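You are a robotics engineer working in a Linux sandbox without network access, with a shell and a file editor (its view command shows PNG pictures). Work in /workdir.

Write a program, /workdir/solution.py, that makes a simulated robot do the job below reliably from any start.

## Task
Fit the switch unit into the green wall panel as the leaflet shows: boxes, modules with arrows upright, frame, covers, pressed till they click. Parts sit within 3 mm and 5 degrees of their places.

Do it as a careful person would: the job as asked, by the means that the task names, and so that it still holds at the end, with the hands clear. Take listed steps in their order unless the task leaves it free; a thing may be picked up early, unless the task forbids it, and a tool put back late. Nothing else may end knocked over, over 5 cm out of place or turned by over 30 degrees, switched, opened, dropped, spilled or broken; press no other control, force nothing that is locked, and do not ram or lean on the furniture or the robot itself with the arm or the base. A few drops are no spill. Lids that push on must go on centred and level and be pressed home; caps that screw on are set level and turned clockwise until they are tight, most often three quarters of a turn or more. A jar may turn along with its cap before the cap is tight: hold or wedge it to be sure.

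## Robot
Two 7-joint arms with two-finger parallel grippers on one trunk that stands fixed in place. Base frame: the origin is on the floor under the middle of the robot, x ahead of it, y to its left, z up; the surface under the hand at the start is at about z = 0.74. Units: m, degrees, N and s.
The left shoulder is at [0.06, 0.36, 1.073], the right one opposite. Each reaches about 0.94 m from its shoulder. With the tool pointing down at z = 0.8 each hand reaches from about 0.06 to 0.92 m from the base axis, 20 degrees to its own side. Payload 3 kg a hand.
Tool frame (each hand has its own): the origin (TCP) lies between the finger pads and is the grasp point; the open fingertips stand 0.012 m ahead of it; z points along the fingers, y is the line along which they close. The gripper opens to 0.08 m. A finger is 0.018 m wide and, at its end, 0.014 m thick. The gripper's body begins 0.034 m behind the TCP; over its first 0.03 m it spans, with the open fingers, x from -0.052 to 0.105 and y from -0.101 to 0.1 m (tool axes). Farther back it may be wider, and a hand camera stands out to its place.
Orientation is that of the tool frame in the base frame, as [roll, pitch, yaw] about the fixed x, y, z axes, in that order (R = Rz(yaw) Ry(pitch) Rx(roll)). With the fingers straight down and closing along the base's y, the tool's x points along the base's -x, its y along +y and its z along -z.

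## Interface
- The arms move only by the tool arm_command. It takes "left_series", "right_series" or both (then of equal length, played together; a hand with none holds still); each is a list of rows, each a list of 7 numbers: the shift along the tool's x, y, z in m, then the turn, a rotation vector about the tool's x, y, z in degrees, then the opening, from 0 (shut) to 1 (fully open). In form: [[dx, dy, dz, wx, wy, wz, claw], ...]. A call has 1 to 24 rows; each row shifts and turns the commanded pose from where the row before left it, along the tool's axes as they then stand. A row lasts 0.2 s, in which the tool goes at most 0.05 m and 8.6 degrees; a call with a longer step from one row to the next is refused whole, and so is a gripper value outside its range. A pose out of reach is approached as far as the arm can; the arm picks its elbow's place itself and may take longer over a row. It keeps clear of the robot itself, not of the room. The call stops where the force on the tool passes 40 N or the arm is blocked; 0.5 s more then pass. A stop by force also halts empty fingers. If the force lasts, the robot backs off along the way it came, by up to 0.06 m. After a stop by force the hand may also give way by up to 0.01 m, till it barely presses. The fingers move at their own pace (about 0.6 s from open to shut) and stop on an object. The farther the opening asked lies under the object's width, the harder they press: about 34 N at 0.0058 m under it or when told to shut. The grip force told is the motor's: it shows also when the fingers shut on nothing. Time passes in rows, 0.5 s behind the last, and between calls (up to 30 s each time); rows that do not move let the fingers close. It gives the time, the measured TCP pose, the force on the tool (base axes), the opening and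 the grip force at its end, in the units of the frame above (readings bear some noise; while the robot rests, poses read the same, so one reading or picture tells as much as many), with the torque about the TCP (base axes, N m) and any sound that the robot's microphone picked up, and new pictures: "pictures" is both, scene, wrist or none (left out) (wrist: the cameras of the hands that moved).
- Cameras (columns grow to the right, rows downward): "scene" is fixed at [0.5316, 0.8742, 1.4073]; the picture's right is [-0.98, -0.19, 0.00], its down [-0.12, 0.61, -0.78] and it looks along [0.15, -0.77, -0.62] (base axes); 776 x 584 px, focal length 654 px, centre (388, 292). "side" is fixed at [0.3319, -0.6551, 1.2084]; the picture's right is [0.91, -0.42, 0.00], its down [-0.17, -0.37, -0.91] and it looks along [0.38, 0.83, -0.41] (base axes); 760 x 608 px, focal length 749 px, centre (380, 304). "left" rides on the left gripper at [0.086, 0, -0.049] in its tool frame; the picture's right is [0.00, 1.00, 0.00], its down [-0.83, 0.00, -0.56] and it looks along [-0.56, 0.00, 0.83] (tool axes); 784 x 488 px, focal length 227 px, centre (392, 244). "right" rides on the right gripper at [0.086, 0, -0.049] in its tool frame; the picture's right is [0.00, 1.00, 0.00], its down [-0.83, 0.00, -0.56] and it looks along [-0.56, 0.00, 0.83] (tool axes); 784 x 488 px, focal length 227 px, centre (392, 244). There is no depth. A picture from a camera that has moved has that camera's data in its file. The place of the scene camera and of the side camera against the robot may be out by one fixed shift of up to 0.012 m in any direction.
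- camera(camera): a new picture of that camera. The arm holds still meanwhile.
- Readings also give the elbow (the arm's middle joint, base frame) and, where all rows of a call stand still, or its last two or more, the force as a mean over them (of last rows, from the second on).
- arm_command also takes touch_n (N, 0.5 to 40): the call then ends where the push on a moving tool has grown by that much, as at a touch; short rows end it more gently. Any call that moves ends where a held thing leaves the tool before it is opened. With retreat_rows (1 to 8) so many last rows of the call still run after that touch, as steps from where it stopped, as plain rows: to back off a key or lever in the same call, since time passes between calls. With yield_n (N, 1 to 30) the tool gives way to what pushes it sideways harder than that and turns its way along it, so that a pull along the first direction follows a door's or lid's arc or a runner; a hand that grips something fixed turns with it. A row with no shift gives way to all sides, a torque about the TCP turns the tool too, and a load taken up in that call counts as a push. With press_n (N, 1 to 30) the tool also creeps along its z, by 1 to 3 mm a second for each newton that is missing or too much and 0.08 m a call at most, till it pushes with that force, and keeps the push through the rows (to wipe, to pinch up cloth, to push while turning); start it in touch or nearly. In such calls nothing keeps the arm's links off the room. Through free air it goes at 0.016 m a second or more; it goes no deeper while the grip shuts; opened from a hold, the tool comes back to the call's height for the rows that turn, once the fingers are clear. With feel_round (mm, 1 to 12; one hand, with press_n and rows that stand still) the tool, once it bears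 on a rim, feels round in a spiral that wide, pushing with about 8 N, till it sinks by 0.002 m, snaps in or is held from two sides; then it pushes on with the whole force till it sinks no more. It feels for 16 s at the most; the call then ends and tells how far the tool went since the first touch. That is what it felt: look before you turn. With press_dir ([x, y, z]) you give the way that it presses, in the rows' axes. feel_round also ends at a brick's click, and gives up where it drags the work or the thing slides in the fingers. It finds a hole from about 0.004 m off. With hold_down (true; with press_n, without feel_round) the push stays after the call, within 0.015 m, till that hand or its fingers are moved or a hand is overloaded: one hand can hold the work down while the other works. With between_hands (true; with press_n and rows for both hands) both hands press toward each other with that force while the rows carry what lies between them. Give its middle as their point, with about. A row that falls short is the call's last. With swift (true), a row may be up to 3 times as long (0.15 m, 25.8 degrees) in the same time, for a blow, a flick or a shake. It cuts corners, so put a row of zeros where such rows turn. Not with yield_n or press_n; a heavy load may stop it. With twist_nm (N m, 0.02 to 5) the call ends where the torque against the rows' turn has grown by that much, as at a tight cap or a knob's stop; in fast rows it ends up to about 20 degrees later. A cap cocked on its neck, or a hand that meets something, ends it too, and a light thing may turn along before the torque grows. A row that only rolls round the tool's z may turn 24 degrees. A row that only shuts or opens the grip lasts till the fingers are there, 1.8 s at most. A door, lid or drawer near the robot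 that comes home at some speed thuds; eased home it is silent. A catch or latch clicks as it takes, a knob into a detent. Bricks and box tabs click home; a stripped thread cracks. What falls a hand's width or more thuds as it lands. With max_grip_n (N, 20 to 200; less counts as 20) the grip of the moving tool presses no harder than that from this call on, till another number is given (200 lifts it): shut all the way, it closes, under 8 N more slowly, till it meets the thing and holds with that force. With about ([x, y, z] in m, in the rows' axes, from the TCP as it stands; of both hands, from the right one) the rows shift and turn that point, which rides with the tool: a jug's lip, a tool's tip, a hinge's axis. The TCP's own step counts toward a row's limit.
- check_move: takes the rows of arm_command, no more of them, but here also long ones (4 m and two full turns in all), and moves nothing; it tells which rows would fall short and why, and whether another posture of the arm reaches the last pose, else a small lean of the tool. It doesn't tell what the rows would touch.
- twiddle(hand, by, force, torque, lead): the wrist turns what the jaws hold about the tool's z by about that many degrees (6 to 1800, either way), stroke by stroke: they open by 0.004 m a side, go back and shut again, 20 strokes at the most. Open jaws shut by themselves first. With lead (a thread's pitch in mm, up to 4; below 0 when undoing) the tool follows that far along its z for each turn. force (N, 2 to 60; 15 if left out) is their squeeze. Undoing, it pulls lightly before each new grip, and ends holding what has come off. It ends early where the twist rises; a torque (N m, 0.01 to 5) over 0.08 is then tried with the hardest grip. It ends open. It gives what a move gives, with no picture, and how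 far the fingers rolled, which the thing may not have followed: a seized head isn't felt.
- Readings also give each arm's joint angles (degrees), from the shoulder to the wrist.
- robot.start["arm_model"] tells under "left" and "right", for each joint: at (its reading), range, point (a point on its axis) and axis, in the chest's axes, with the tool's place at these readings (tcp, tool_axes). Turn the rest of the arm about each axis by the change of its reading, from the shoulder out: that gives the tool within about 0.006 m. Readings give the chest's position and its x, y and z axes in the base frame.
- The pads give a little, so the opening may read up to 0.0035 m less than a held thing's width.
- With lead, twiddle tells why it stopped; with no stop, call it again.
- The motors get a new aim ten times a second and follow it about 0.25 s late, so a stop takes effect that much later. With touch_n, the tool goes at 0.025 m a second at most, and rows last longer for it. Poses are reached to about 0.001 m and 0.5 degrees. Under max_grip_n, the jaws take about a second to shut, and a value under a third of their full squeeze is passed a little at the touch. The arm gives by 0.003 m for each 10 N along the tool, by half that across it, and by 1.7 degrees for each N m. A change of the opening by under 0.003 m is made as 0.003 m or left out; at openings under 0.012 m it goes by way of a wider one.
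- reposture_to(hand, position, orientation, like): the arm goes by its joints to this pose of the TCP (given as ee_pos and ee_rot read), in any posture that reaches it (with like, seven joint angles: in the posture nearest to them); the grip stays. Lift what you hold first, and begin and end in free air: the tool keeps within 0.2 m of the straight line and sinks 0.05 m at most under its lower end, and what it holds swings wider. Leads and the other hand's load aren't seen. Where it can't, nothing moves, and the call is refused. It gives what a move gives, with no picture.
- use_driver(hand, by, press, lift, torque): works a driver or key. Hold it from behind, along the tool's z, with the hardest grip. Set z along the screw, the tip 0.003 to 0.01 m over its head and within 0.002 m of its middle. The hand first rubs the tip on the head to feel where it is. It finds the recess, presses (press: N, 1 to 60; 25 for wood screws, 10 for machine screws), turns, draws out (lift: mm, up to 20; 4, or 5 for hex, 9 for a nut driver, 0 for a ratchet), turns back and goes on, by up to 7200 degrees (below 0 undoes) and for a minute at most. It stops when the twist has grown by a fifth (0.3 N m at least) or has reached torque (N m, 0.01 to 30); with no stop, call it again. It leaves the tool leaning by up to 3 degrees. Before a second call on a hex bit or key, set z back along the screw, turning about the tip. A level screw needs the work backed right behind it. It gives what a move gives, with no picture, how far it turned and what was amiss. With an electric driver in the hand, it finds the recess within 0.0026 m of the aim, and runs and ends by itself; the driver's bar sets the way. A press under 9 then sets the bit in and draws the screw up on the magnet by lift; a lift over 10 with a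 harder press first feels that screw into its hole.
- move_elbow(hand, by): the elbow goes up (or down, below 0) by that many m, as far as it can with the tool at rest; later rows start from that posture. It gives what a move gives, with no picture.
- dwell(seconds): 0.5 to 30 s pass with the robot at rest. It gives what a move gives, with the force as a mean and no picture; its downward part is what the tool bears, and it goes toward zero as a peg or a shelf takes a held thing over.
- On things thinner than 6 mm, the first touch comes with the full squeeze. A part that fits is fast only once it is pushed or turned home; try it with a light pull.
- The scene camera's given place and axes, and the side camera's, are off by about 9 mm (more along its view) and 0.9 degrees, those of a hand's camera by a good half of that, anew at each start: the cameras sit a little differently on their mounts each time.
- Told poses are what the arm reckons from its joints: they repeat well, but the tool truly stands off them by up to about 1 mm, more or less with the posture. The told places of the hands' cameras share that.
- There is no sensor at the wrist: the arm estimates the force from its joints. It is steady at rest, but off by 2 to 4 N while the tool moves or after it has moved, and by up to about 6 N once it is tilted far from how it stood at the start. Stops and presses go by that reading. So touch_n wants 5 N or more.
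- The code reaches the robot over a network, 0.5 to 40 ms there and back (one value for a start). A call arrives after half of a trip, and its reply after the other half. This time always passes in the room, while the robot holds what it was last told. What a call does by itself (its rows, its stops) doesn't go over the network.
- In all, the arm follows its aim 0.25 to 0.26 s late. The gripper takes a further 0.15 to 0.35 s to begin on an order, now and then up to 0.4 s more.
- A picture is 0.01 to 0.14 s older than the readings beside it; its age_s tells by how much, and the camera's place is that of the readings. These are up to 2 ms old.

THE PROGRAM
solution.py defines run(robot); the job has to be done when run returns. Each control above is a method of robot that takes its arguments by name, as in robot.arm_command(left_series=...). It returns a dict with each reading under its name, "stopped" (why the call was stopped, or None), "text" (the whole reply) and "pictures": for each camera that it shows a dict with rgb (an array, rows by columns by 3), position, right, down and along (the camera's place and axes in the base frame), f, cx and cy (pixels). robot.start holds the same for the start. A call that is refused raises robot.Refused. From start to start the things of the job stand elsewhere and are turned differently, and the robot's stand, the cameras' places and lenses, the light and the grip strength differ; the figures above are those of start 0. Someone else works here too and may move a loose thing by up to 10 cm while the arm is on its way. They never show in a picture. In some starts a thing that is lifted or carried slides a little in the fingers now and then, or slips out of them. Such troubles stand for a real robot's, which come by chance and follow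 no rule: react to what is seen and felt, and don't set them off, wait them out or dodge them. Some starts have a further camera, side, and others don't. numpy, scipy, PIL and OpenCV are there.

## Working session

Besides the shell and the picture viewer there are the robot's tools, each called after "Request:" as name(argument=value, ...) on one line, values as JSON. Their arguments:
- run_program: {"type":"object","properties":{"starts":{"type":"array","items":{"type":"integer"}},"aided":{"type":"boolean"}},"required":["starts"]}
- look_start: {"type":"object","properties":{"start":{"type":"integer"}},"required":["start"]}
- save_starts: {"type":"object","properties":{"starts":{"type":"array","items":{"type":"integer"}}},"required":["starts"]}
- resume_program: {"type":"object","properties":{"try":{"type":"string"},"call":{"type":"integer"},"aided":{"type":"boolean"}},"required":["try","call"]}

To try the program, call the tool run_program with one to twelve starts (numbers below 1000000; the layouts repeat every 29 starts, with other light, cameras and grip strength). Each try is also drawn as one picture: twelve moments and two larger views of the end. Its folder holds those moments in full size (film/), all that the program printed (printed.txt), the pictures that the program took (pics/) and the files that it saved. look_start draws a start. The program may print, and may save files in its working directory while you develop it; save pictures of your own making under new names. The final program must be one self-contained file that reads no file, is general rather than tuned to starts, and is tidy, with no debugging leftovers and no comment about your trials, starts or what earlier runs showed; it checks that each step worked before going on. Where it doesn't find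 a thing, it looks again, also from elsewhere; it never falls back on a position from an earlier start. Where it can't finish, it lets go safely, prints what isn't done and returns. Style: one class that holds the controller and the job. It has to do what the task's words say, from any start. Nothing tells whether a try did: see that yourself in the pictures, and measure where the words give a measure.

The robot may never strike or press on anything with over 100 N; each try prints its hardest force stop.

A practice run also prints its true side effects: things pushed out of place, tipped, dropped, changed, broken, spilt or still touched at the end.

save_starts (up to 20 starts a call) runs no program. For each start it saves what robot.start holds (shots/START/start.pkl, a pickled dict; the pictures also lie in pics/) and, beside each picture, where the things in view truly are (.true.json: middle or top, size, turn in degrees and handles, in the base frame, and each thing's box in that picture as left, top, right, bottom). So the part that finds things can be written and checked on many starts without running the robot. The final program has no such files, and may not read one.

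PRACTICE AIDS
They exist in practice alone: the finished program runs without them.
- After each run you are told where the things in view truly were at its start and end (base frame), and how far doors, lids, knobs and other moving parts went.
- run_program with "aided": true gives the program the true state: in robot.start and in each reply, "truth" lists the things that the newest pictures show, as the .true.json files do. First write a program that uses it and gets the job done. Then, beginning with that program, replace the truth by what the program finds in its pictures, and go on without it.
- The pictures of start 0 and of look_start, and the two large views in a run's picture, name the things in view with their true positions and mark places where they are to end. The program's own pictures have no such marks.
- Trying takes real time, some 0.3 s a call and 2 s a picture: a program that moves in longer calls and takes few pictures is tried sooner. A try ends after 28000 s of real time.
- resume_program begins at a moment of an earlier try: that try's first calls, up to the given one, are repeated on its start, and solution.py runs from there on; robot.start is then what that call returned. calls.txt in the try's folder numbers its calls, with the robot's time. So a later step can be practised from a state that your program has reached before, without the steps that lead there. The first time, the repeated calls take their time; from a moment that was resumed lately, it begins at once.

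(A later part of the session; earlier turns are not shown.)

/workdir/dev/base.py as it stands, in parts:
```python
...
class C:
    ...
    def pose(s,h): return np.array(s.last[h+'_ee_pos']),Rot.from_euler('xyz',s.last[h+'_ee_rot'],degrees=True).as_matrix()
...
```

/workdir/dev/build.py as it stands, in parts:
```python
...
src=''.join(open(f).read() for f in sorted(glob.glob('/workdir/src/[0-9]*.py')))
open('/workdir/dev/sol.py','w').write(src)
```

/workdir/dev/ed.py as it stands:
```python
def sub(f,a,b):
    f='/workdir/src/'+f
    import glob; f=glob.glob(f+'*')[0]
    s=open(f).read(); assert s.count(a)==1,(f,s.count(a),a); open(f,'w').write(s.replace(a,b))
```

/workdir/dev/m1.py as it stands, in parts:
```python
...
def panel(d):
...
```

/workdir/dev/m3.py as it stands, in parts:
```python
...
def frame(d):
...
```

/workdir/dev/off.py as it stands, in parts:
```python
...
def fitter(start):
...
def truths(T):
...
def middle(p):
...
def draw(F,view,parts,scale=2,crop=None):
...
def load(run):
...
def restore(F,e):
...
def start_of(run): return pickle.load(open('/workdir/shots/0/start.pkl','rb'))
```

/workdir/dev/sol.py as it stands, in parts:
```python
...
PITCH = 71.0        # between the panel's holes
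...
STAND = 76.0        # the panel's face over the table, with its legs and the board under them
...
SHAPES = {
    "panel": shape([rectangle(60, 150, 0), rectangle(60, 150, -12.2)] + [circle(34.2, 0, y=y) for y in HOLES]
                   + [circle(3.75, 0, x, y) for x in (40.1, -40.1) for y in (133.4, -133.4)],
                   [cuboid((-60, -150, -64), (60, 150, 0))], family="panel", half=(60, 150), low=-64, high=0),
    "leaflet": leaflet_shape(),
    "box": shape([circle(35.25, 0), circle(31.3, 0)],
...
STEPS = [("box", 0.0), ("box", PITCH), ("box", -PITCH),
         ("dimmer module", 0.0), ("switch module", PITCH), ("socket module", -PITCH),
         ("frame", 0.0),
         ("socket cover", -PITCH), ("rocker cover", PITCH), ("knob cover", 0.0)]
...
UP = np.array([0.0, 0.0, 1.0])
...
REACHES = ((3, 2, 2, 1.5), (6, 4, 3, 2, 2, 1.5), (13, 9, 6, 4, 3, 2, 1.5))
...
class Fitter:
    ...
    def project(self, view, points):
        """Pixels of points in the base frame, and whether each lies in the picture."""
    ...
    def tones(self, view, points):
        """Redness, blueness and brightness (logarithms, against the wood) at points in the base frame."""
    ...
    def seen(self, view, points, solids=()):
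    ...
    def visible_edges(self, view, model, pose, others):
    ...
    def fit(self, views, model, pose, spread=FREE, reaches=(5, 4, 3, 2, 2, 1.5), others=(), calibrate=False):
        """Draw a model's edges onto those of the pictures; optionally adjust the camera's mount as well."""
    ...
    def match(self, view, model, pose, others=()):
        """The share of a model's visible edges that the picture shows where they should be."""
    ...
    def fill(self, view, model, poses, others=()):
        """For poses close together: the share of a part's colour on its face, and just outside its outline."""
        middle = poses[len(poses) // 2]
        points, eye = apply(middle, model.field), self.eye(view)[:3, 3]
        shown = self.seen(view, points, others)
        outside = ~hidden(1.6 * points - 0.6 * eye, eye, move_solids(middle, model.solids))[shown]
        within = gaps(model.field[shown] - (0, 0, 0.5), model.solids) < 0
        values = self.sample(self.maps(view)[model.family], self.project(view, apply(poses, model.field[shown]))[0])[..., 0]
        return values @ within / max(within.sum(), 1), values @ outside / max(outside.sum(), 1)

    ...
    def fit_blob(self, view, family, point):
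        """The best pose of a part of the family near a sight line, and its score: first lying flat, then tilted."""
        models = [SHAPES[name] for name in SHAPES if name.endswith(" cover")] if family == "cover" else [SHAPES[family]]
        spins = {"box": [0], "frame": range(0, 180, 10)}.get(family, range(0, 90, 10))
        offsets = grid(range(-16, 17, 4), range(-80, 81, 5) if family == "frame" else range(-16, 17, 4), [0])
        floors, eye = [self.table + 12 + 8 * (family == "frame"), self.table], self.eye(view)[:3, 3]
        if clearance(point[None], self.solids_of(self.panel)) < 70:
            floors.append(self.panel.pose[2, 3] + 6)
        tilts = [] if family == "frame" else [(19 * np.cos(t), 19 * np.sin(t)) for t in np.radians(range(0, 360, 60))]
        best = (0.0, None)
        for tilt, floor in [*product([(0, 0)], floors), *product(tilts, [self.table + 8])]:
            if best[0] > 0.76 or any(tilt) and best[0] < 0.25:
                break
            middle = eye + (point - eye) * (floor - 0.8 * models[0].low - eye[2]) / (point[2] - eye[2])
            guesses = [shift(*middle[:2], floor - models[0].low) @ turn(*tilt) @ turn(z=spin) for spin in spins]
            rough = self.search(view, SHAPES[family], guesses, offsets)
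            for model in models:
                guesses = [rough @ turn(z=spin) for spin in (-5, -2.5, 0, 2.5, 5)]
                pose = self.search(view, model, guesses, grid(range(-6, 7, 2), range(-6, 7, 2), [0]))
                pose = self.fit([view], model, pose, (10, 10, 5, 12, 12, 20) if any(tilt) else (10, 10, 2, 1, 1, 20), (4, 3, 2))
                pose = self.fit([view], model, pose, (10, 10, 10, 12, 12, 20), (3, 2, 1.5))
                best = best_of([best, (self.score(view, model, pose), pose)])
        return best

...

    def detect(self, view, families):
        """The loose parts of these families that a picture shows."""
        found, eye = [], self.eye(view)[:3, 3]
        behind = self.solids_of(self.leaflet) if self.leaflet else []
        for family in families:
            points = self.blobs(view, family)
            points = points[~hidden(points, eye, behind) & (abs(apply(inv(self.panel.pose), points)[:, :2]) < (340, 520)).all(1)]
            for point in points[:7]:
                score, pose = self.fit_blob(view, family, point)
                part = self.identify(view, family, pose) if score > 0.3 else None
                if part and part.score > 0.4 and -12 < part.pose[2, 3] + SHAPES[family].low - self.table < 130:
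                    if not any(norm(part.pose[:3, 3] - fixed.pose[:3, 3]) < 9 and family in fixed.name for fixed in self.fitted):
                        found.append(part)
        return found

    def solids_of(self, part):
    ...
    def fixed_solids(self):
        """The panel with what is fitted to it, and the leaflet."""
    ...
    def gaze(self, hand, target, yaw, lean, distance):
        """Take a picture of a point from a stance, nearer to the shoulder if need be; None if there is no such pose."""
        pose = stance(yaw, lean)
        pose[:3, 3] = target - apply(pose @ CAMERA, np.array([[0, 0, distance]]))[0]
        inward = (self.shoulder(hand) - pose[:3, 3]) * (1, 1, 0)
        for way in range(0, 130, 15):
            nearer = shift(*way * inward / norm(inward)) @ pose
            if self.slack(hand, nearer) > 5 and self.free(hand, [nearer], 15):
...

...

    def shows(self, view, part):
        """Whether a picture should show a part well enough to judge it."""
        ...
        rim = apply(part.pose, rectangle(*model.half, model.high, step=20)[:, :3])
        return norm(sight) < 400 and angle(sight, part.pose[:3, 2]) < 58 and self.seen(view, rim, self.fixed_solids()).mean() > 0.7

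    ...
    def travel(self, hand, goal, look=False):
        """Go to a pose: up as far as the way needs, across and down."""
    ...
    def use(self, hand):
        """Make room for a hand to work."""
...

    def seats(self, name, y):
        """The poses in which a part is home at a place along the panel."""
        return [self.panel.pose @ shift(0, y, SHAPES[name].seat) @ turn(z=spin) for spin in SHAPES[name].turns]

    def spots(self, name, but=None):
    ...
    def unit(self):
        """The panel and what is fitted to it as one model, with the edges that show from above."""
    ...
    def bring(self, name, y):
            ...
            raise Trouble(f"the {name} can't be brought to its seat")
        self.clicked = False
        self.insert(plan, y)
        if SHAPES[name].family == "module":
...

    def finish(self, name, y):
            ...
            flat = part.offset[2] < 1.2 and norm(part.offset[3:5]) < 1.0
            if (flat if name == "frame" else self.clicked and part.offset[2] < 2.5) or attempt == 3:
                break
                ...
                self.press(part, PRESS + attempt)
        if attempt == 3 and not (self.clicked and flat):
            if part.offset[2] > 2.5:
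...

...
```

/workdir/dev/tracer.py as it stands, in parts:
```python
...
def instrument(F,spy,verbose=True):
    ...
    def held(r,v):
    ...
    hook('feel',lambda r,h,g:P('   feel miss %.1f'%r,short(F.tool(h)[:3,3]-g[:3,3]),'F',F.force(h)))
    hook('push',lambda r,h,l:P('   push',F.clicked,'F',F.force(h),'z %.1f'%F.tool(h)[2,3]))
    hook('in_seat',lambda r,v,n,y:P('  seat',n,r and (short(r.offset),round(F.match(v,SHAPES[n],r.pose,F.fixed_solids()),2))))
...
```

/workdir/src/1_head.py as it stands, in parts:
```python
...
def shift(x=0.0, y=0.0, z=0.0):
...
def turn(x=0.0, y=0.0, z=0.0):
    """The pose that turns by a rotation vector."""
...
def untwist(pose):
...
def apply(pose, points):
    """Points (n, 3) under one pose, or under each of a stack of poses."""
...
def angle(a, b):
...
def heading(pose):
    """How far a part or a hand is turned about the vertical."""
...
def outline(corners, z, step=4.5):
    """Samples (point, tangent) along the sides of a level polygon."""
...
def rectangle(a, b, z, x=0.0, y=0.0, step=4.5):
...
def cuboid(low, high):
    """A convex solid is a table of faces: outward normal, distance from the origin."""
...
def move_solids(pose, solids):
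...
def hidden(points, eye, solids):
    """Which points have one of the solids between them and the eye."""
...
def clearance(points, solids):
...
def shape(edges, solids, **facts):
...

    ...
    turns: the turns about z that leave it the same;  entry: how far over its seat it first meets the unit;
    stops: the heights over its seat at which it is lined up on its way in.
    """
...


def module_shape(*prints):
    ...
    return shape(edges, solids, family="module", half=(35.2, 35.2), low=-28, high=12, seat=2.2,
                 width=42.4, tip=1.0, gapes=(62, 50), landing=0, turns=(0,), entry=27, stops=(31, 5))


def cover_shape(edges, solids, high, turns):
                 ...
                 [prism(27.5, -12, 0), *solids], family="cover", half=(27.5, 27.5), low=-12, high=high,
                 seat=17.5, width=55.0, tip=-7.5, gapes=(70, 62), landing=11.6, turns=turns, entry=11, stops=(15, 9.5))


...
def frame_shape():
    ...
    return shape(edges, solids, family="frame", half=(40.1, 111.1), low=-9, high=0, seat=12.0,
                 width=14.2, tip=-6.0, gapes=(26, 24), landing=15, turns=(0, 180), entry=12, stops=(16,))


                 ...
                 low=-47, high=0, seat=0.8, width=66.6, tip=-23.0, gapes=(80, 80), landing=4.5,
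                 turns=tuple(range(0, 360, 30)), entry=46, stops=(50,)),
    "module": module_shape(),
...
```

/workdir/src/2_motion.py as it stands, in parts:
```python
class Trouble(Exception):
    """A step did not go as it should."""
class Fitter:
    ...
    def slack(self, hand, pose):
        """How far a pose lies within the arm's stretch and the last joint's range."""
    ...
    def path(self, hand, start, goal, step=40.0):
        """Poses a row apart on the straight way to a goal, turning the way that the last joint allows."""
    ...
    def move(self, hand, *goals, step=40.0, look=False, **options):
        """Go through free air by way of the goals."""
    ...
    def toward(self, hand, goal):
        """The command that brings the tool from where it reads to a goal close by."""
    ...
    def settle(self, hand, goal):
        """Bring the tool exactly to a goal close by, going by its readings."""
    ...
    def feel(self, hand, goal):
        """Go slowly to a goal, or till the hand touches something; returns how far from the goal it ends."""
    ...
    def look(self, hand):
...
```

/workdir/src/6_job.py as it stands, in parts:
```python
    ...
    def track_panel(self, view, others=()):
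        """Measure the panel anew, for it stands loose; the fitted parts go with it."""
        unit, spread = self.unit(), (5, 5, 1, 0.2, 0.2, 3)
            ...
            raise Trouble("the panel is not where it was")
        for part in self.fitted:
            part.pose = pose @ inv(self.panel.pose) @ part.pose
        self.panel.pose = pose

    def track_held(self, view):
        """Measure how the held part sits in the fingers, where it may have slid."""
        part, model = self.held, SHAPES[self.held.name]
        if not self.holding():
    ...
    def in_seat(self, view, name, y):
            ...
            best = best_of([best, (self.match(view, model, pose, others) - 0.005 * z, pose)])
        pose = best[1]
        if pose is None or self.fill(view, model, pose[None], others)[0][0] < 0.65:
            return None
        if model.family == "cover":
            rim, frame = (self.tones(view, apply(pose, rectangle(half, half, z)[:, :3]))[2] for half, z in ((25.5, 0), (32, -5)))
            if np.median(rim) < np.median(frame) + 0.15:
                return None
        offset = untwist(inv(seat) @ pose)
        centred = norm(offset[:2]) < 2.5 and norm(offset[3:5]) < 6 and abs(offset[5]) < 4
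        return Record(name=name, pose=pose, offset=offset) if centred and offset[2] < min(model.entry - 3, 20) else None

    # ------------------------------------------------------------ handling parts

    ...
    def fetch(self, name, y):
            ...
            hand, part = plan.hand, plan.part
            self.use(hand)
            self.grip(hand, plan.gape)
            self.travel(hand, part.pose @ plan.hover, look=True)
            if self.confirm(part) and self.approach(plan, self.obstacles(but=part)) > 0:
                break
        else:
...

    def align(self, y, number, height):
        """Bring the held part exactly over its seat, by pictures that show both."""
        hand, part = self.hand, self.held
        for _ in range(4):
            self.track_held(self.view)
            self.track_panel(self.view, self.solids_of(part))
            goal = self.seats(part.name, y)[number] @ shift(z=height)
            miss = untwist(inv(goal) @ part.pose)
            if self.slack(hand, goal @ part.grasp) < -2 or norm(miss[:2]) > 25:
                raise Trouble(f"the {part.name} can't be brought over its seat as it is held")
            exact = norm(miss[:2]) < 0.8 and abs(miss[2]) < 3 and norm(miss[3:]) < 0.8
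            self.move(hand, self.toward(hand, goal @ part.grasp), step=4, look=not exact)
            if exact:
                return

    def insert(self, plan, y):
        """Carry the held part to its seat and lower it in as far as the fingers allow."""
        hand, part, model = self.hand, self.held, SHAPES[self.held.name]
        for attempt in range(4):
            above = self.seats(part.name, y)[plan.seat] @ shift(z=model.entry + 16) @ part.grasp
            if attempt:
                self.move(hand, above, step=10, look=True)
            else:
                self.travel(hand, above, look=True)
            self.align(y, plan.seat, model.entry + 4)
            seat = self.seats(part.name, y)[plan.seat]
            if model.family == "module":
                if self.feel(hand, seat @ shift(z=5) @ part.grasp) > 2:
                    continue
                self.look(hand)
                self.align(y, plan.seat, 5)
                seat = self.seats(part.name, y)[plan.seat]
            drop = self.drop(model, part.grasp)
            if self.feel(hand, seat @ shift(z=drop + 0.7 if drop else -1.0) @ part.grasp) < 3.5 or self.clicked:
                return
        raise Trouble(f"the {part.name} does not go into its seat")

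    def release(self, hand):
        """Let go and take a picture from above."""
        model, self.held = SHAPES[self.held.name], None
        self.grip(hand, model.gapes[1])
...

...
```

```bash
cd /workdir && cat > /tmp/e2.py <<'EOF'
import sys,re; sys.path.insert(0,'/workdir/dev')
from ed import sub
sub('1','''    stops: the heights over its seat at which it is lined up on its way in.''',
'''    stops: the heights over its seat at which it is lined up on its way in;  proud: the most that may be pressed away.''')
sub('1','stops=(31, 5))','stops=(31, 5), proud=20)')
sub('1',' landing=11.6, turns=turns, entry=11, stops=(15, 9.5))',' landing=11.6, turns=turns,\n                 entry=11, stops=(15, 9.5), proud=3.5)')
sub('1','stops=(16,))','stops=(16,), proud=9)')
sub('1','stops=(50,))','stops=(50,), proud=20)')
s=open('/workdir/src/6_job.py').read()
a=s.index('    def align('); b=s.index('    def release(')
s=s[:a]+'''    def align(self, y, number, height):
        """Bring the held part exactly over its seat, by pictures that show both."""
        hand, part = self.hand, self.held
        for _ in range(4):
            self.track_held(self.view)
            self.track_panel(self.view, self.solids_of(part))
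            goal = self.seats(part.name, y)[number] @ shift(z=height)
            miss = untwist(inv(goal) @ part.pose)
            if self.slack(hand, goal @ part.grasp) < -2 or norm(miss[:2]) > 25:
                raise Trouble(f"the {part.name} can't be brought over its seat as it is held")
            if norm(miss[:2]) < 1.8 and abs(miss[2]) < 3 and norm(miss[3:]) < 1.3:
                return self.settle(hand, goal @ part.grasp)
            self.move(hand, self.toward(hand, goal @ part.grasp), step=4, look=True)

    def lower(self, y, number):
        """Lower the held part into its seat as far as the fingers allow; returns whether it went in."""
        hand, part, model = self.hand, self.held, SHAPES[self.held.name]
        self.align(y, number, model.stops[0])
        for height in model.stops[1:]:
            if self.feel(hand, self.seats(part.name, y)[number] @ shift(z=height) @ part.grasp) > 2.5:
                return False
            self.look(hand)
            self.align(y, number, height)
        drop = self.drop(model, part.grasp)
        goal = self.seats(part.name, y)[number] @ shift(z=drop + 0.7 if drop else -1.0) @ part.grasp
        return self.feel(hand, goal) < (2.8 if model.family == "cover" else 3.5) or self.clicks > 0

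    def insert(self, plan, y):
        """Carry the held part to its seat and put it in; if it meets a rim, lift it and try anew."""
        hand, part, model = self.hand, self.held, SHAPES[self.held.name]
        for attempt in range(5):
            above = self.seats(part.name, y)[plan.seat] @ shift(z=model.entry + 16) @ part.grasp
            if attempt:
                self.move(hand, above, step=10, look=True)
            else:
                self.travel(hand, above, look=True)
            if self.lower(y, plan.seat):
                return
        raise Trouble(f"the {part.name} does not go into its seat")

'''+s[b:]
open('/workdir/src/6_job.py','w').write(s)
sub('6','''        for part in self.fitted:
            part.pose = pose @ inv(self.panel.pose) @ part.pose
        self.panel.pose = pose
''','''        for part in self.fitted:
            part.pose = pose @ inv(self.panel.pose) @ part.pose
        self.panel.pose = pose
        if frame := self.frame():
            others = [*others, *(solid for part in self.fitted if part is not frame for solid in self.solids_of(part))]
            frame.pose = self.fit([view], SHAPES["frame"], frame.pose, (0.5, 0.5, 0.01, 0.01, 0.01, 0.3), REACHES[0], others)
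''')
sub('6','"""Measure the panel anew, for it stands loose; the fitted parts go with it."""','"""Measure the panel anew, for it stands loose; the fitted parts go with it, the frame with some play."""')
sub('6','''        centred = norm(offset[:2]) < 2.5 and norm(offset[3:5]) < 6 and abs(offset[5]) < 4
        return Record(name=name, pose=pose, offset=offset) if centred and offset[2] < min(model.entry - 3, 20) else None''',
'''        centred = norm(offset[:2]) < 3 and norm(offset[3:5]) < 7 and abs(offset[5]) < 4
        return Record(name=name, pose=pose, offset=offset) if centred and offset[2] < model.proud else None''')
sub('5','''    def seats(self, name, y):
        """The poses in which a part is home at a place along the panel."""
        return [self.panel.pose @ shift(0, y, SHAPES[name].seat) @ turn(z=spin) for spin in SHAPES[name].turns]
''','''    def frame(self):
        return next((part for part in self.fitted if part.name == "frame"), None)

    def seats(self, name, y):
        """The poses in which a part is home at a place along the panel; the covers go by the frame."""
        base = self.frame().pose @ shift(z=-SHAPES["frame"].seat) if self.frame() else self.panel.pose
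        return [base @ shift(0, y, SHAPES[name].seat) @ turn(z=spin) for spin in SHAPES[name].turns]
''')
sub('7','        self.clicked = False\n        self.insert','        self.clicks = 0\n        self.insert')
sub('7','else self.clicked and part','else self.clicks > 0 and part')
sub('7','''                self.clicked = False
''','''                self.clicks = 0
''')
sub('7','not (self.clicked and flat)','not (self.clicks > 0 and flat)')
EOF
python3 /tmp/e2.py; sed -i 's/F\.clicked/F.clicks/' dev/tracer.py; python3 dev/build.py; python3 -c "
import sys; sys.path.insert(0,'dev'); import sol"; cat dev/build.py; cat dev/t17.py | head -40
```

```text
import glob,sys
src=''.join(open(f).read() for f in sorted(glob.glob('/workdir/src/[0-9]*.py')))
open('/workdir/dev/sol.py','w').write(src)
from off import *
import sys
for run in sys.argv[1:]:
  L=load(run); F=fitter(start_of(run)); out=[]
  for e in L:
    if e['tag']!='fetch': continue
    v=restore(F,e); F.hand=e['hand']; F.review=lambda *a:None
    p=min(F.loose,key=lambda p:norm(p.pose[:2,3]-v.tool[:2,3])); t0=time.time(); T=min(truths(e['truth']),key=lambda t:norm(t.c-middle(p))); before=norm(middle(p)-T.c)
    ok=F.confirm(p); d=middle(p)-T.c
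    out.append('%s%s %.2f %.0f>%.1f t%.0f/%d'%(p.name[:8],'' if ok else ' NO',p.score-.2,before,norm(d),angle(p.pose[:3,2],UP),T.tilt))
  print(run,' | '.join(out))
```

```bash
cd /workdir; grep -n "fell short" -B4 -A3 runs/011_start7/trace.txt | cut -c1-230; grep -n "short\|reach" runs/011_start7/calls.txt runs/012_start6/calls.txt | cut -c1-260 | head; head -5 runs/011_start7/calls.txt | cut -c1-300
```

```text
93-[155 307s]    feel miss 1.4 0.15 0.51 1.27 F [0.3 0.5 1.3]
94-[157 310s]  fetched op 13.2
95-[158 312s]    held m0.80 in tool -0.93 35.56 7.86 | on panel -2.87 0.05 38.08 -0.23 0.07 0.48 | panel m0.48 651.73 50.34 816.67 0.13 0.01 -0.41
96-[159 314s]    held m0.79 in tool -0.94 35.57 7.88 | on panel 3.46 -23.61 49.89 -0.22 0.15 -0.56 | panel m0.37 648.78 74.15 794.98 0.25 -0.07 0.02
97:Trying again: the left hand fell short of its goal.
98-      call 162 t 319.3 | stopped in row 5 (left hand): the force on the tool changed by as much as was asked; the commanded pose now li []
99-[162 319s]    feel miss 107.4 0.50 -0.30 107.40 F [1.1 1.2 2.2]
100-[167 330s]   seat frame None
--
138-[219 430s]    feel miss 0.9 -0.02 0.05 -0.91 F [-0.6  0.4  1.1]
139-[221 433s]  fetched op 54.300000000000004
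140-[222 437s]    held m0.60 in tool -0.55 0.40 2.37 | on panel 1.06 71.67 44.74 0.29 -2.15 0.10 | panel m0.62 650.82 51.05 816.78 0.01 0.13 0.11
141-[223 439s]    held m0.64 in tool -1.04 0.25 3.07 | on panel -1.66 55.53 49.07 0.15 0.90 -0.31 | panel m0.29 652.05 65.93 798.59 0.14 0.08 0.13
142:Trying again: the left hand fell short of its goal.
143-      call 226 t 445.7 | stopped in row 6 (left hand): the force on the tool changed by as much as was asked; the commanded pose now li []
144-[226 446s]    feel miss 104.1 1.00 0.10 104.10 F [-0.8  1.3  1.2]
145-[230 451s]   seat rocker cover None
1 1.0 s arm_command
2 4.1 s arm_command
3 6.5 s arm_command
4 8.5 s arm_command
5 10.9 s arm_command
```

```bash
cd /workdir && cat > /tmp/e3.py <<'EOF'
import sys,re; sys.path.insert(0,'/workdir/dev')
from ed import sub
sub('4','''                self.use(hand)
                self.travel(hand, nearer, look=True)
                return self.view
''','''                self.use(hand)
                with suppress(Trouble):
                    self.travel(hand, nearer, look=True)
                    return self.view
''')
sub('4','for way in range(0, 130, 15):','for way in range(0, 130, 20):')
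sub('3','''        floors, eye = [self.table + 12 + 8 * (family == "frame"), self.table], self.eye(view)[:3, 3]
        if clearance(point[None], self.solids_of(self.panel)) < 70:
            floors.append(self.panel.pose[2, 3] + 6)
''','''        floors, slopes = [self.table + 12 + 8 * (family == "frame"), self.table], [self.table + 8]
        eye, top = self.eye(view)[:3, 3], self.panel.pose[2, 3]
        if clearance((eye + (point - eye) * (top - eye[2]) / (point[2] - eye[2]))[None], self.solids_of(self.panel)) < 30:
            floors += [top + models[0].seat + models[0].low + 3, top + 4]
            slopes += [top + models[0].seat + models[0].low + 9]
''')
sub('3','*product(tilts, [self.table + 8])]','*product(tilts, slopes)]')
sub('3','''            for point in points[:7]:
''','''            filled = [part.pose[:3, 3] for part in self.fitted if family in part.name]
            seats = [self.seats(name, y)[0][:3, 3] for name, y in STEPS[len(self.fitted):len(self.fitted) + 1] if family in name]
            for point in [*points[:7], *(seat for seat in seats if self.project(view, seat[None])[1][0])]:
''')
sub('3','''                if part and part.score > 0.4 and -12 < part.pose[2, 3] + SHAPES[family].low - self.table < 130:
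                    if not any(norm(part.pose[:3, 3] - fixed.pose[:3, 3]) < 9 and family in fixed.name for fixed in self.fitted):
                        found.append(part)
''','''                if part and part.score > 0.4 and -12 < part.pose[2, 3] + SHAPES[family].low - self.table < 130:
                    if all(norm(part.pose[:3, 3] - place) > 15 for place in filled) and self.stands_out(view, part):
                        found.append(part)
''')
sub('3','''    def detect(self, view, families):''','''    def stands_out(self, view, part):
        """An empty opening of the frame has the outline of a cover, but only a cover is brighter than the frame."""
        frame = self.frame()
        if not frame or clearance(part.pose[None, :3, 3], self.solids_of(frame)) > 30:
            return True
        y = apply(inv(frame.pose), part.pose[None, :3, 3])[0, 1].clip(-PITCH, PITCH)
        rim = self.tones(view, apply(part.pose, rectangle(25.5, 25.5, 0)[:, :3]))[2]
        border = self.tones(view, apply(frame.pose, rectangle(32, 32, 0, y=PITCH * round(y / PITCH))[:, :3]))[2]
        return np.median(rim) > np.median(border) + 0.15

    def detect(self, view, families):''')
s=open('/workdir/src/6_job.py').read()
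a=s.index('        pose = best[1]\n        if pose is None or self.fill'); b=s.index('    # ------------------------------------------------------------ handling parts')
s=s[:a]+'''        pose = best[1]
        if pose is None or self.fill(view, model, pose[None], others)[0][0] < 0.65:
            return None
        part = Record(name=name, pose=pose, offset=untwist(inv(seat) @ pose))
        centred = norm(part.offset[:2]) < 3 and norm(part.offset[3:5]) < 7 and abs(part.offset[5]) < 4
        return part if centred and part.offset[2] < model.proud and self.stands_out(view, part) else None

'''+s[b:]
open('/workdir/src/6_job.py','w').write(s)
EOF
python3 /tmp/e3.py
cat > dev/t19.py <<'EOF'
from off import *
import sys
run=sys.argv[1]; a,b=int(sys.argv[2]),int(sys.argv[3]); fam=sys.argv[4]
L=load(run); F=fitter(start_of(run))
for e in L:
    if not a<=e['call']<=b: continue
    v=restore(F,e); F.table=F.panel.pose[2,3]-STAND; t0=time.time()
    if F.held: continue
    found=F.detect(v,[fam]); T=truths(e['truth'])
    print(e['call'],e['tag'],len(F.fitted),'%.1fs'%(time.time()-t0),['%s %.2f (%.0f,%.0f,%.0f) y%.0f t%.0f d%.0f'%(p.name,p.score,*p.pose[:3,3],heading(p.pose),angle(p.pose[:3,2],UP),min([norm(middle(p)-t.c) for t in T if t.name==p.name] or [999])) for p in found])
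EOF
cd dev; python3 t19.py 012_start6 109 135 module; python3 t19.py 012_start18 165 300 cover
```

```text
114  4 2.3s ['socket module 0.82 (531,216,766) y162 t0 d3', 'switch module 0.43 (626,-147,782) y31 t2 d370', 'switch module 0.71 (650,221,818) y-47 t0 d2', 'switch module 0.71 (650,221,818) y-47 t0 d2']
115 survey 4 3.8s ['socket module 0.79 (531,215,766) y162 t0 d3', 'switch module 0.67 (650,221,820) y-47 t0 d0', 'switch module 0.67 (650,221,820) y-47 t0 d0']
117 survey 4 1.9s []
120 survey 4 2.9s ['socket module 0.61 (532,219,768) y162 t1 d3', 'switch module 0.63 (649,216,825) y-47 t1 d7']
122 survey 4 2.3s ['switch module 0.54 (596,303,780) y-15 t23 d106']
125 survey 4 1.8s ['socket module 0.79 (531,217,766) y162 t1 d2', 'switch module 0.79 (650,222,818) y-47 t1 d2', 'switch module 0.79 (650,222,818) y-47 t1 d2']
127 survey 4 3.8s ['switch module 0.57 (650,221,822) y-48 t3 d2', 'switch module 0.57 (650,222,821) y-48 t3 d2']
130 survey 4 3.2s ['socket module 0.75 (531,217,768) y162 t1 d1', 'switch module 0.68 (651,222,818) y-47 t1 d3', 'switch module 0.68 (651,222,818) y-47 t1 d3']
132 survey 4 3.8s ['switch module 0.44 (650,222,822) y-48 t4 d2']
135 survey 4 1.3s ['switch module 0.78 (652,220,818) y-47 t1 d3', 'socket module 0.79 (532,216,767) y162 t1 d1', 'switch module 0.84 (652,220,818) y-47 t0 d3']
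170  6 5.4s ['knob cover 0.64 (708,-323,765) y-3 t1 d4', 'rocker cover 0.67 (736,305,766) y-129 t0 d4', 'knob cover 0.48 (589,58,852) y-0 t10 d409', 'knob cover 0.55 (549,-412,756) y4 t14 d180']
171 survey 6 3.5s ['knob cover 0.65 (708,-324,762) y-3 t1 d4', 'socket cover 0.44 (685,-118,828) y11 t20 d359']
173 survey 6 2.5s ['knob cover 0.75 (706,-325,764) y-3 t1 d1']
175 fetch 6 0.5s []
185 release 6 9.5s ['knob cover 0.42 (589,76,833) y-1 t3 d422']
188 fetch 7 1.8s ['socket cover 0.81 (795,218,765) y106 t0 d2', 'rocker cover 0.75 (740,305,765) y-129 t0 d1']
198 release 7 8.4s ['knob cover 0.49 (916,-44,768) y4 t34 d351', 'knob cover 0.50 (606,-50,851) y-0 t19 d304', 'knob cover 0.50 (598,-50,851) y-0 t19 d307', 'socket cover 0.42 (601,-71,836) y-1 t0 d2']
207 press 7 7.9s ['knob cover 0.58 (915,-35,764) y-0 t56 d357']
209 fetch 8 0.8s ['rocker cover 0.55 (738,303,765) y-130 t2 d3']
218  8 7.2s ['rocker cover 0.70 (692,215,762) y-93 t1 d3', 'knob cover 0.56 (704,-326,764) y-3 t1 d3', 'knob cover 0.44 (904,129,753) y13 t11 d495']
220 fetch 8 0.7s ['rocker cover 0.81 (689,214,764) y-92 t1 d0']
230 release 8 7.4s []
237 press 8 7.7s []
240 fetch 9 1.8s ['knob cover 0.69 (705,-324,765) y-3 t1 d1', 'knob cover 0.50 (784,-428,765) y1 t19 d130', 'knob cover 0.53 (663,-429,759) y91 t18 d113']
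250 release 9 8.2s []
254  9 8.9s ['knob cover 0.40 (894,135,760) y22 t13 d324', 'knob cover 0.43 (552,-413,756) y4 t13 d414', 'knob cover 0.42 (617,-12,837) y-1 t21 d2']
256 fetch 9 1.3s []
258 survey 9 6.0s ['knob cover 0.40 (976,-228,758) y4 t17 d403']
260 survey 9 3.5s ['knob cover 0.68 (508,-419,768) y0 t31 d411']
264 survey 9 5.6s ['knob cover 0.66 (892,413,769) y-0 t38 d519']
266 survey 9 3.3s []
269 survey 9 6.1s ['socket cover 0.43 (644,-110,841) y1 t9 d8', 'knob cover 0.58 (557,-416,765) y59 t40 d390']
271 survey 9 4.9s []
273 fetch 9 0.2s []
275 survey 9 4.1s ['knob cover 0.40 (972,-228,759) y4 t16 d381']
277 survey 9 3.6s ['knob cover 0.73 (499,-420,765) y81 t35 d411']
280 survey 9 6.9s ['knob cover 0.62 (887,417,763) y-0 t32 d525']
282 survey 9 3.5s []
284 fetch 9 0.6s ['knob cover 0.45 (808,482,758) y-0 t17 d556']
286 survey 9 6.6s ['knob cover 0.71 (895,414,768) y0 t37 d527']
288 survey 9 2.7s []
291 survey 9 3.7s []
293 survey 9 4.1s ['knob cover 0.79 (505,-421,764) y81 t35 d407']
296 survey 9 6.0s []
298 survey 9 4.4s []
```

```bash
cd /workdir/dev; cat > t20.py <<'EOF'
from off import *
import sys
run=sys.argv[1]; calls=list(map(int,sys.argv[2].split(','))); fam=sys.argv[3]
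L=load(run); F=fitter(start_of(run)); ims=[]
for e in L:
    if e['call'] not in calls: continue
    v=restore(F,e); F.table=F.panel.pose[2,3]-STAND
    found=F.detect(v,[fam])
    for p in found:
        m=SHAPES[p.name]; print(e['call'],p.name,'%.2f'%p.score,'match %.2f'%F.match(v,m,p.pose),F.fill(v,m,p.pose[None]),len(F.visible_edges(v,m,p.pose,[])),len(m.edges),'view angle %.0f dist %.0f'%(angle(F.eye(v)[:3,3]-p.pose[:3,3],p.pose[:3,2]),norm(F.eye(v)[:3,3]-p.pose[:3,3])))
    ims.append(draw(F,v,found,1))
while len(ims)%2: ims.append(0*ims[0])
cv2.imwrite('/tmp/a.png',np.vstack([np.hstack(ims[i:i+2]) for i in range(0,len(ims),2)]))
EOF
python3 t20.py 012_start18 293,286,254,240 cover
```

```text
240 knob cover 0.69 match 0.71 (array([1.]), array([0.05])) 85 145 view angle 43 dist 118
240 knob cover 0.50 match 0.55 (array([1.]), array([0.15])) 55 145 view angle 64 dist 122
240 knob cover 0.53 match 0.64 (array([1.]), array([0.28])) 47 145 view angle 19 dist 104
254 knob cover 0.40 match 0.59 (array([0.97]), array([0.53])) 106 145 view angle 45 dist 448
254 knob cover 0.43 match 0.51 (array([0.98]), array([0.28])) 70 145 view angle 47 dist 482
254 knob cover 0.42 match 0.75 (array([1.]), array([0.72])) 73 145 view angle 3 dist 184
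286 knob cover 0.71 match 0.75 (array([1.]), array([0.08])) 57 145 view angle 73 dist 454
293 knob cover 0.79 match 0.82 (array([1.]), array([0.06])) 35 145 view angle 31 dist 394
```

View /tmp/a.png

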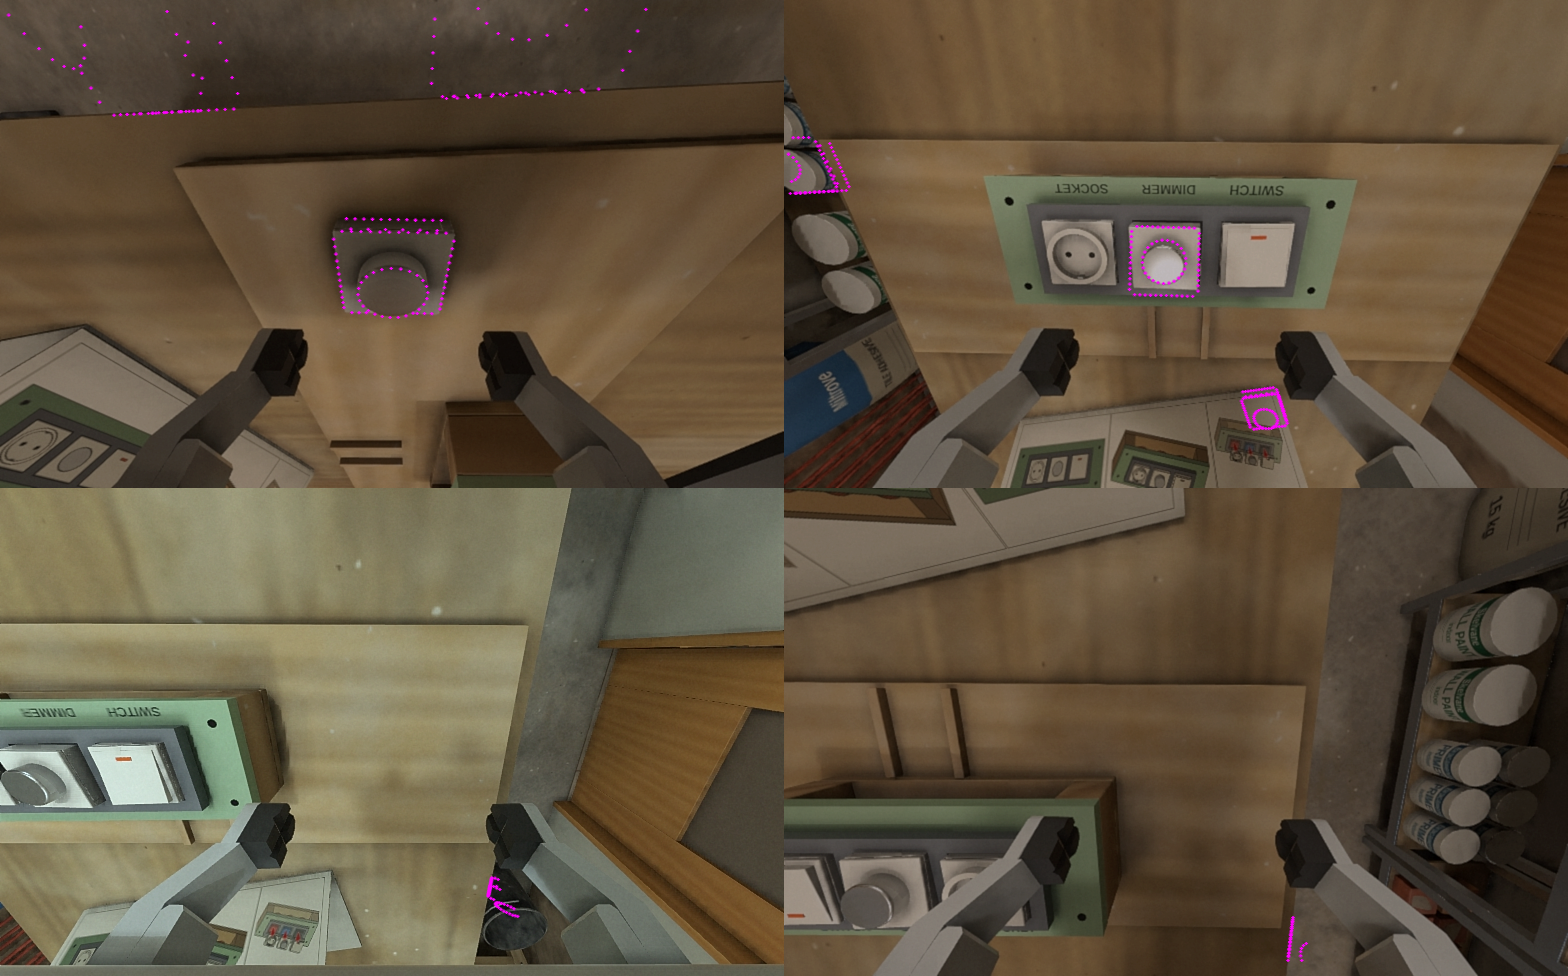

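```bash
cd /workdir && cat > /tmp/e4.py <<'EOF'
import sys,re; sys.path.insert(0,'/workdir/dev')
from ed import sub
sub('3','''        outside = ~hidden(1.6 * points - 0.6 * eye, eye, move_solids(middle, model.solids))[shown]
''','''        alike = move_solids(self.frame().pose, [cuboid((-41, -112, -9), (41, 112, 5))]) if self.frame() else []
        outside = ~hidden(1.6 * points - 0.6 * eye, eye, move_solids(middle, model.solids) + alike)[shown]
''')
sub('3','''        """For poses close together: the share of a part's colour on its face, and just outside its outline."""''',
'''        """For poses close together: the share of a part's colour on its face, and just outside it (bar the fitted frame)."""''')
sub('3','''                    if all(norm(part.pose[:3, 3] - place) > 15 for place in filled) and self.stands_out(view, part):
''','''                    apart = all(norm(part.pose[:3, 3] - place) > 25 for place in filled)
                    if apart and self.shows(view, part, 520, 68) and self.stands_out(view, part):
''')
sub('4','''    def shows(self, view, part):''','''    def shows(self, view, part, distance=400, slant=58):''')
sub('4','''        return norm(sight) < 400 and angle(sight, part.pose[:3, 2]) < 58 and self.seen(view, rim, self.fixed_solids()).mean() > 0.7''',
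'''        near = norm(sight) < distance and angle(sight, part.pose[:3, 2]) < slant
        return near and self.seen(view, rim, self.fixed_solids()).mean() > 0.7''')
EOF
python3 /tmp/e4.py; cd dev; python3 t19.py 012_start18 165 300 cover; cat t6.py
```

```text
170  6 6.2s ['knob cover 0.64 (708,-323,765) y-3 t1 d4', 'rocker cover 0.67 (736,305,766) y-129 t0 d4', 'knob cover 0.48 (589,58,852) y-0 t10 d409']
171 survey 6 4.1s ['knob cover 0.65 (708,-324,762) y-3 t1 d4']
173 survey 6 2.9s ['knob cover 0.75 (706,-325,764) y-3 t1 d1']
175 fetch 6 0.6s []
185 release 6 11.3s ['knob cover 0.42 (589,76,833) y-1 t3 d422']
188 fetch 7 2.6s ['socket cover 0.81 (795,218,765) y106 t0 d2', 'rocker cover 0.75 (740,305,765) y-129 t0 d1']
198 release 7 9.4s ['socket cover 0.51 (602,-69,836) y-3 t14 d2', 'knob cover 0.53 (613,-80,830) y-1 t4 d269', 'knob cover 0.65 (606,-50,851) y-0 t19 d304', 'knob cover 0.65 (598,-50,851) y-0 t19 d307', 'socket cover 0.84 (601,-71,836) y-1 t0 d2']
207 press 7 10.4s ['knob cover 0.48 (611,-70,836) y0 t4 d281', 'socket cover 0.40 (612,-50,851) y83 t21 d28', 'knob cover 0.55 (597,-50,851) y-0 t20 d307', 'socket cover 0.86 (602,-71,835) y-1 t0 d1']
209 fetch 8 1.1s ['rocker cover 0.55 (738,303,765) y-130 t2 d3']
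218  8 8.2s ['rocker cover 0.70 (692,215,762) y-93 t1 d3', 'knob cover 0.56 (704,-326,764) y-3 t1 d3']
220 fetch 8 0.9s ['rocker cover 0.81 (689,214,764) y-92 t1 d0']
230 release 8 9.9s ['rocker cover 0.56 (600,73,836) y0 t4 d3', 'knob cover 0.45 (579,67,850) y-4 t17 d420', 'rocker cover 0.76 (601,71,835) y1 t1 d1']
237 press 8 10.4s ['rocker cover 0.70 (601,71,834) y1 t2 d1', 'rocker cover 0.70 (601,71,834) y1 t2 d1']
240 fetch 9 2.3s ['knob cover 0.69 (705,-324,765) y-3 t1 d1']
250 release 9 11.5s ['knob cover 0.64 (607,-4,837) y1 t4 d1']
254  9 10.2s ['knob cover 0.71 (617,-12,837) y-1 t21 d2']
256 fetch 9 1.5s []
258 survey 9 8.3s ['knob cover 0.48 (633,-28,836) y1 t4 d1']
260 survey 9 3.9s []
264 survey 9 6.4s []
266 survey 9 4.9s []
269 survey 9 8.3s ['socket cover 0.50 (644,-110,842) y2 t9 d8', 'rocker cover 0.54 (649,32,832) y2 t22 d5']
271 survey 9 6.1s []
273 fetch 9 0.3s []
275 survey 9 6.5s []
277 survey 9 6.3s []
280 survey 9 6.5s []
282 survey 9 4.4s []
284 fetch 9 0.8s []
286 survey 9 6.8s []
288 survey 9 4.5s []
291 survey 9 7.2s []
293 survey 9 5.7s []
296 survey 9 7.8s ['socket cover 0.46 (645,-117,839) y1 t10 d7', 'rocker cover 0.55 (641,24,851) y2 t34 d18', 'knob cover 0.47 (646,-49,850) y90 t14 d14']
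298 survey 9 7.1s []
from off import *
for s in (2,3,5,9,18):
    L=load(f'009_start{s}'); F=fitter(L[0]['read']); restore(F,L[-1])
    for h in HANDS:
        V=[view_of(F,e) for e in L if e['hand']==h][1:6]; t0=time.time(); F.leaflet=None; F.find_leaflet(V); l=F.leaflet
        print(s,h,l and (l.pose[:3,3],heading(l.pose).round(1),F.score(V[0],SHAPES['leaflet'],l.pose).round(2)),round(time.time()-t0,1))
    for e in L:
        if e['tag']=='survey':
            v=view_of(F,e); t0=time.time(); P=F.detect(v,['box','module','cover','frame']); T=truths(e['truth'])
            out=[]
            for p in P:
                c=middle(p); t=min(T,key=lambda t:norm(t.c-c)); dy=wrap(heading(p.pose)-t.yaw); dy=min(abs(wrap(dy-k)) for k in SHAPES[p.name].turns) if p.name!='box' else 0
                ok=t.name==p.name and norm(c-t.c)<4 and dy<4
                out.append(f'{p.name[:8]} {p.score:.2f}'+('' if ok else f' BAD({t.name} {norm(c-t.c):.0f}mm {dy:.0f}deg)'))
            miss=[t.name for t in T if t.name in SHAPES and t.name not in('panel','leaflet') and (t.c[1]-F.panel.pose[1,3])*SIDE[e['hand']]>50 and not any(norm(middle(p)-t.c)<30 for p in P)]
            print('    ',e['hand'],'%.0fs'%(time.time()-t0),out,'MISS' if miss else '',miss or '')
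```

```bash
cd /workdir && cat > /tmp/e5.py <<'EOF'
import sys,re; sys.path.insert(0,'/workdir/dev')
from ed import sub
sub('3','''    def detect(self, view, families):''','''    def shows_through(self, view, part):
        """How well the unit's edges still show where a part would hide them: a mere likeness hides nothing."""
        edges = self.visible_edges(view, self.unit(), self.panel.pose, ())
        edges = edges[hidden(apply(self.panel.pose, edges[:, :3]), self.eye(view)[:3, 3], self.solids_of(part))]
        return self.match(view, Record(edges=edges, solids=[]), self.panel.pose) if len(edges) > 15 else 0.0

    def detect(self, view, families):''')
EOF
python3 /tmp/e5.py; cd dev; cat > t21.py <<'EOF'
from off import *
import sys
for run in sys.argv[1:]:
  L=load(run); F=fitter(start_of(run))
  for i,e in enumerate(L):
    if e['tag'] not in('release','press',''): continue
    v=restore(F,e); F.table=F.panel.pose[2,3]-STAND if F.panel else 0
    if F.held or not F.panel or not 6<=len(F.fitted)<10: continue
    name,y=STEPS[len(F.fitted)]; T=truths(e['truth'])
    try: F.track_panel(v,move_solids(F.seats(name,y)[0],SHAPES[name].solids))
    except Trouble: continue
    out=[]
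    if F.frame():
      for n,yy in STEPS[len(F.fitted):]:
        p=Record(name=n,pose=F.seats(n,yy)[0]@shift(z=1.5)); p.pose=F.fit([v],SHAPES[n],p.pose,(2,)*6,others=F.fixed_solids())
        real=any(t.name==n and norm(middle(p)-t.c)<9 for t in T)
        out.append('%s %s %.2f %s'%(n[:4],'REAL' if real else 'none',F.shows_through(v,p),F.stands_out(v,p)))
    print(run,e['call'],e['tag'],' | '.join(out))
EOF
python3 t21.py 012_start18 012_start27 012_start3 011_start2 | grep -v "e $\|s $"
```

```text
012_start18 170  
012_start18 198 release sock REAL 0.37 True | rock none 0.00 False | knob none 0.78 False
012_start18 207 press sock REAL 0.33 True | rock none 0.00 False | knob none 0.78 False
012_start18 218  rock none 0.68 False | knob none 0.73 False
012_start18 230 release rock REAL 0.16 True | knob none 0.65 False
012_start18 237 press rock REAL 0.06 True | knob none 0.65 False
012_start18 250 release knob REAL 0.16 True
012_start18 254  knob REAL 0.16 True
012_start18 306  knob REAL 0.18 True
012_start18 340  knob REAL 0.19 True
012_start18 348 press knob REAL 0.20 TrueTraceback (most recent call last):
  File "/workdir/dev/t21.py", line 10, in <module>
    try: F.track_panel(v,move_solids(F.seats(name,y)[0],SHAPES[name].solids))
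         ~~~~~~~~~~~~~^^^^^^^^^^^^^^^^^^^^^^^^^^^^^^^^^^^^^^^^^^^^^^^^^^^^^^^
  File "/workdir/dev/sol.py", line 975, in track_panel
    if match < 0.4 and (guess := self.spot_panel(view, 0)) is not None:
                                 ~~~~~~~~~~~~~~~^^^^^^^^^
  File "/workdir/dev/sol.py", line 713, in spot_panel
    mask = cv2.morphologyEx((green > 0.5).astype(np.uint8), cv2.MORPH_OPEN, np.ones((2, 2)))
cv2.error: OpenCV(4.12.0) /io/opencv/modules/imgproc/src/morph.dispatch.cpp:1178: error: (-215:Assertion failed) !_src.empty() in function 'morphologyEx'
```

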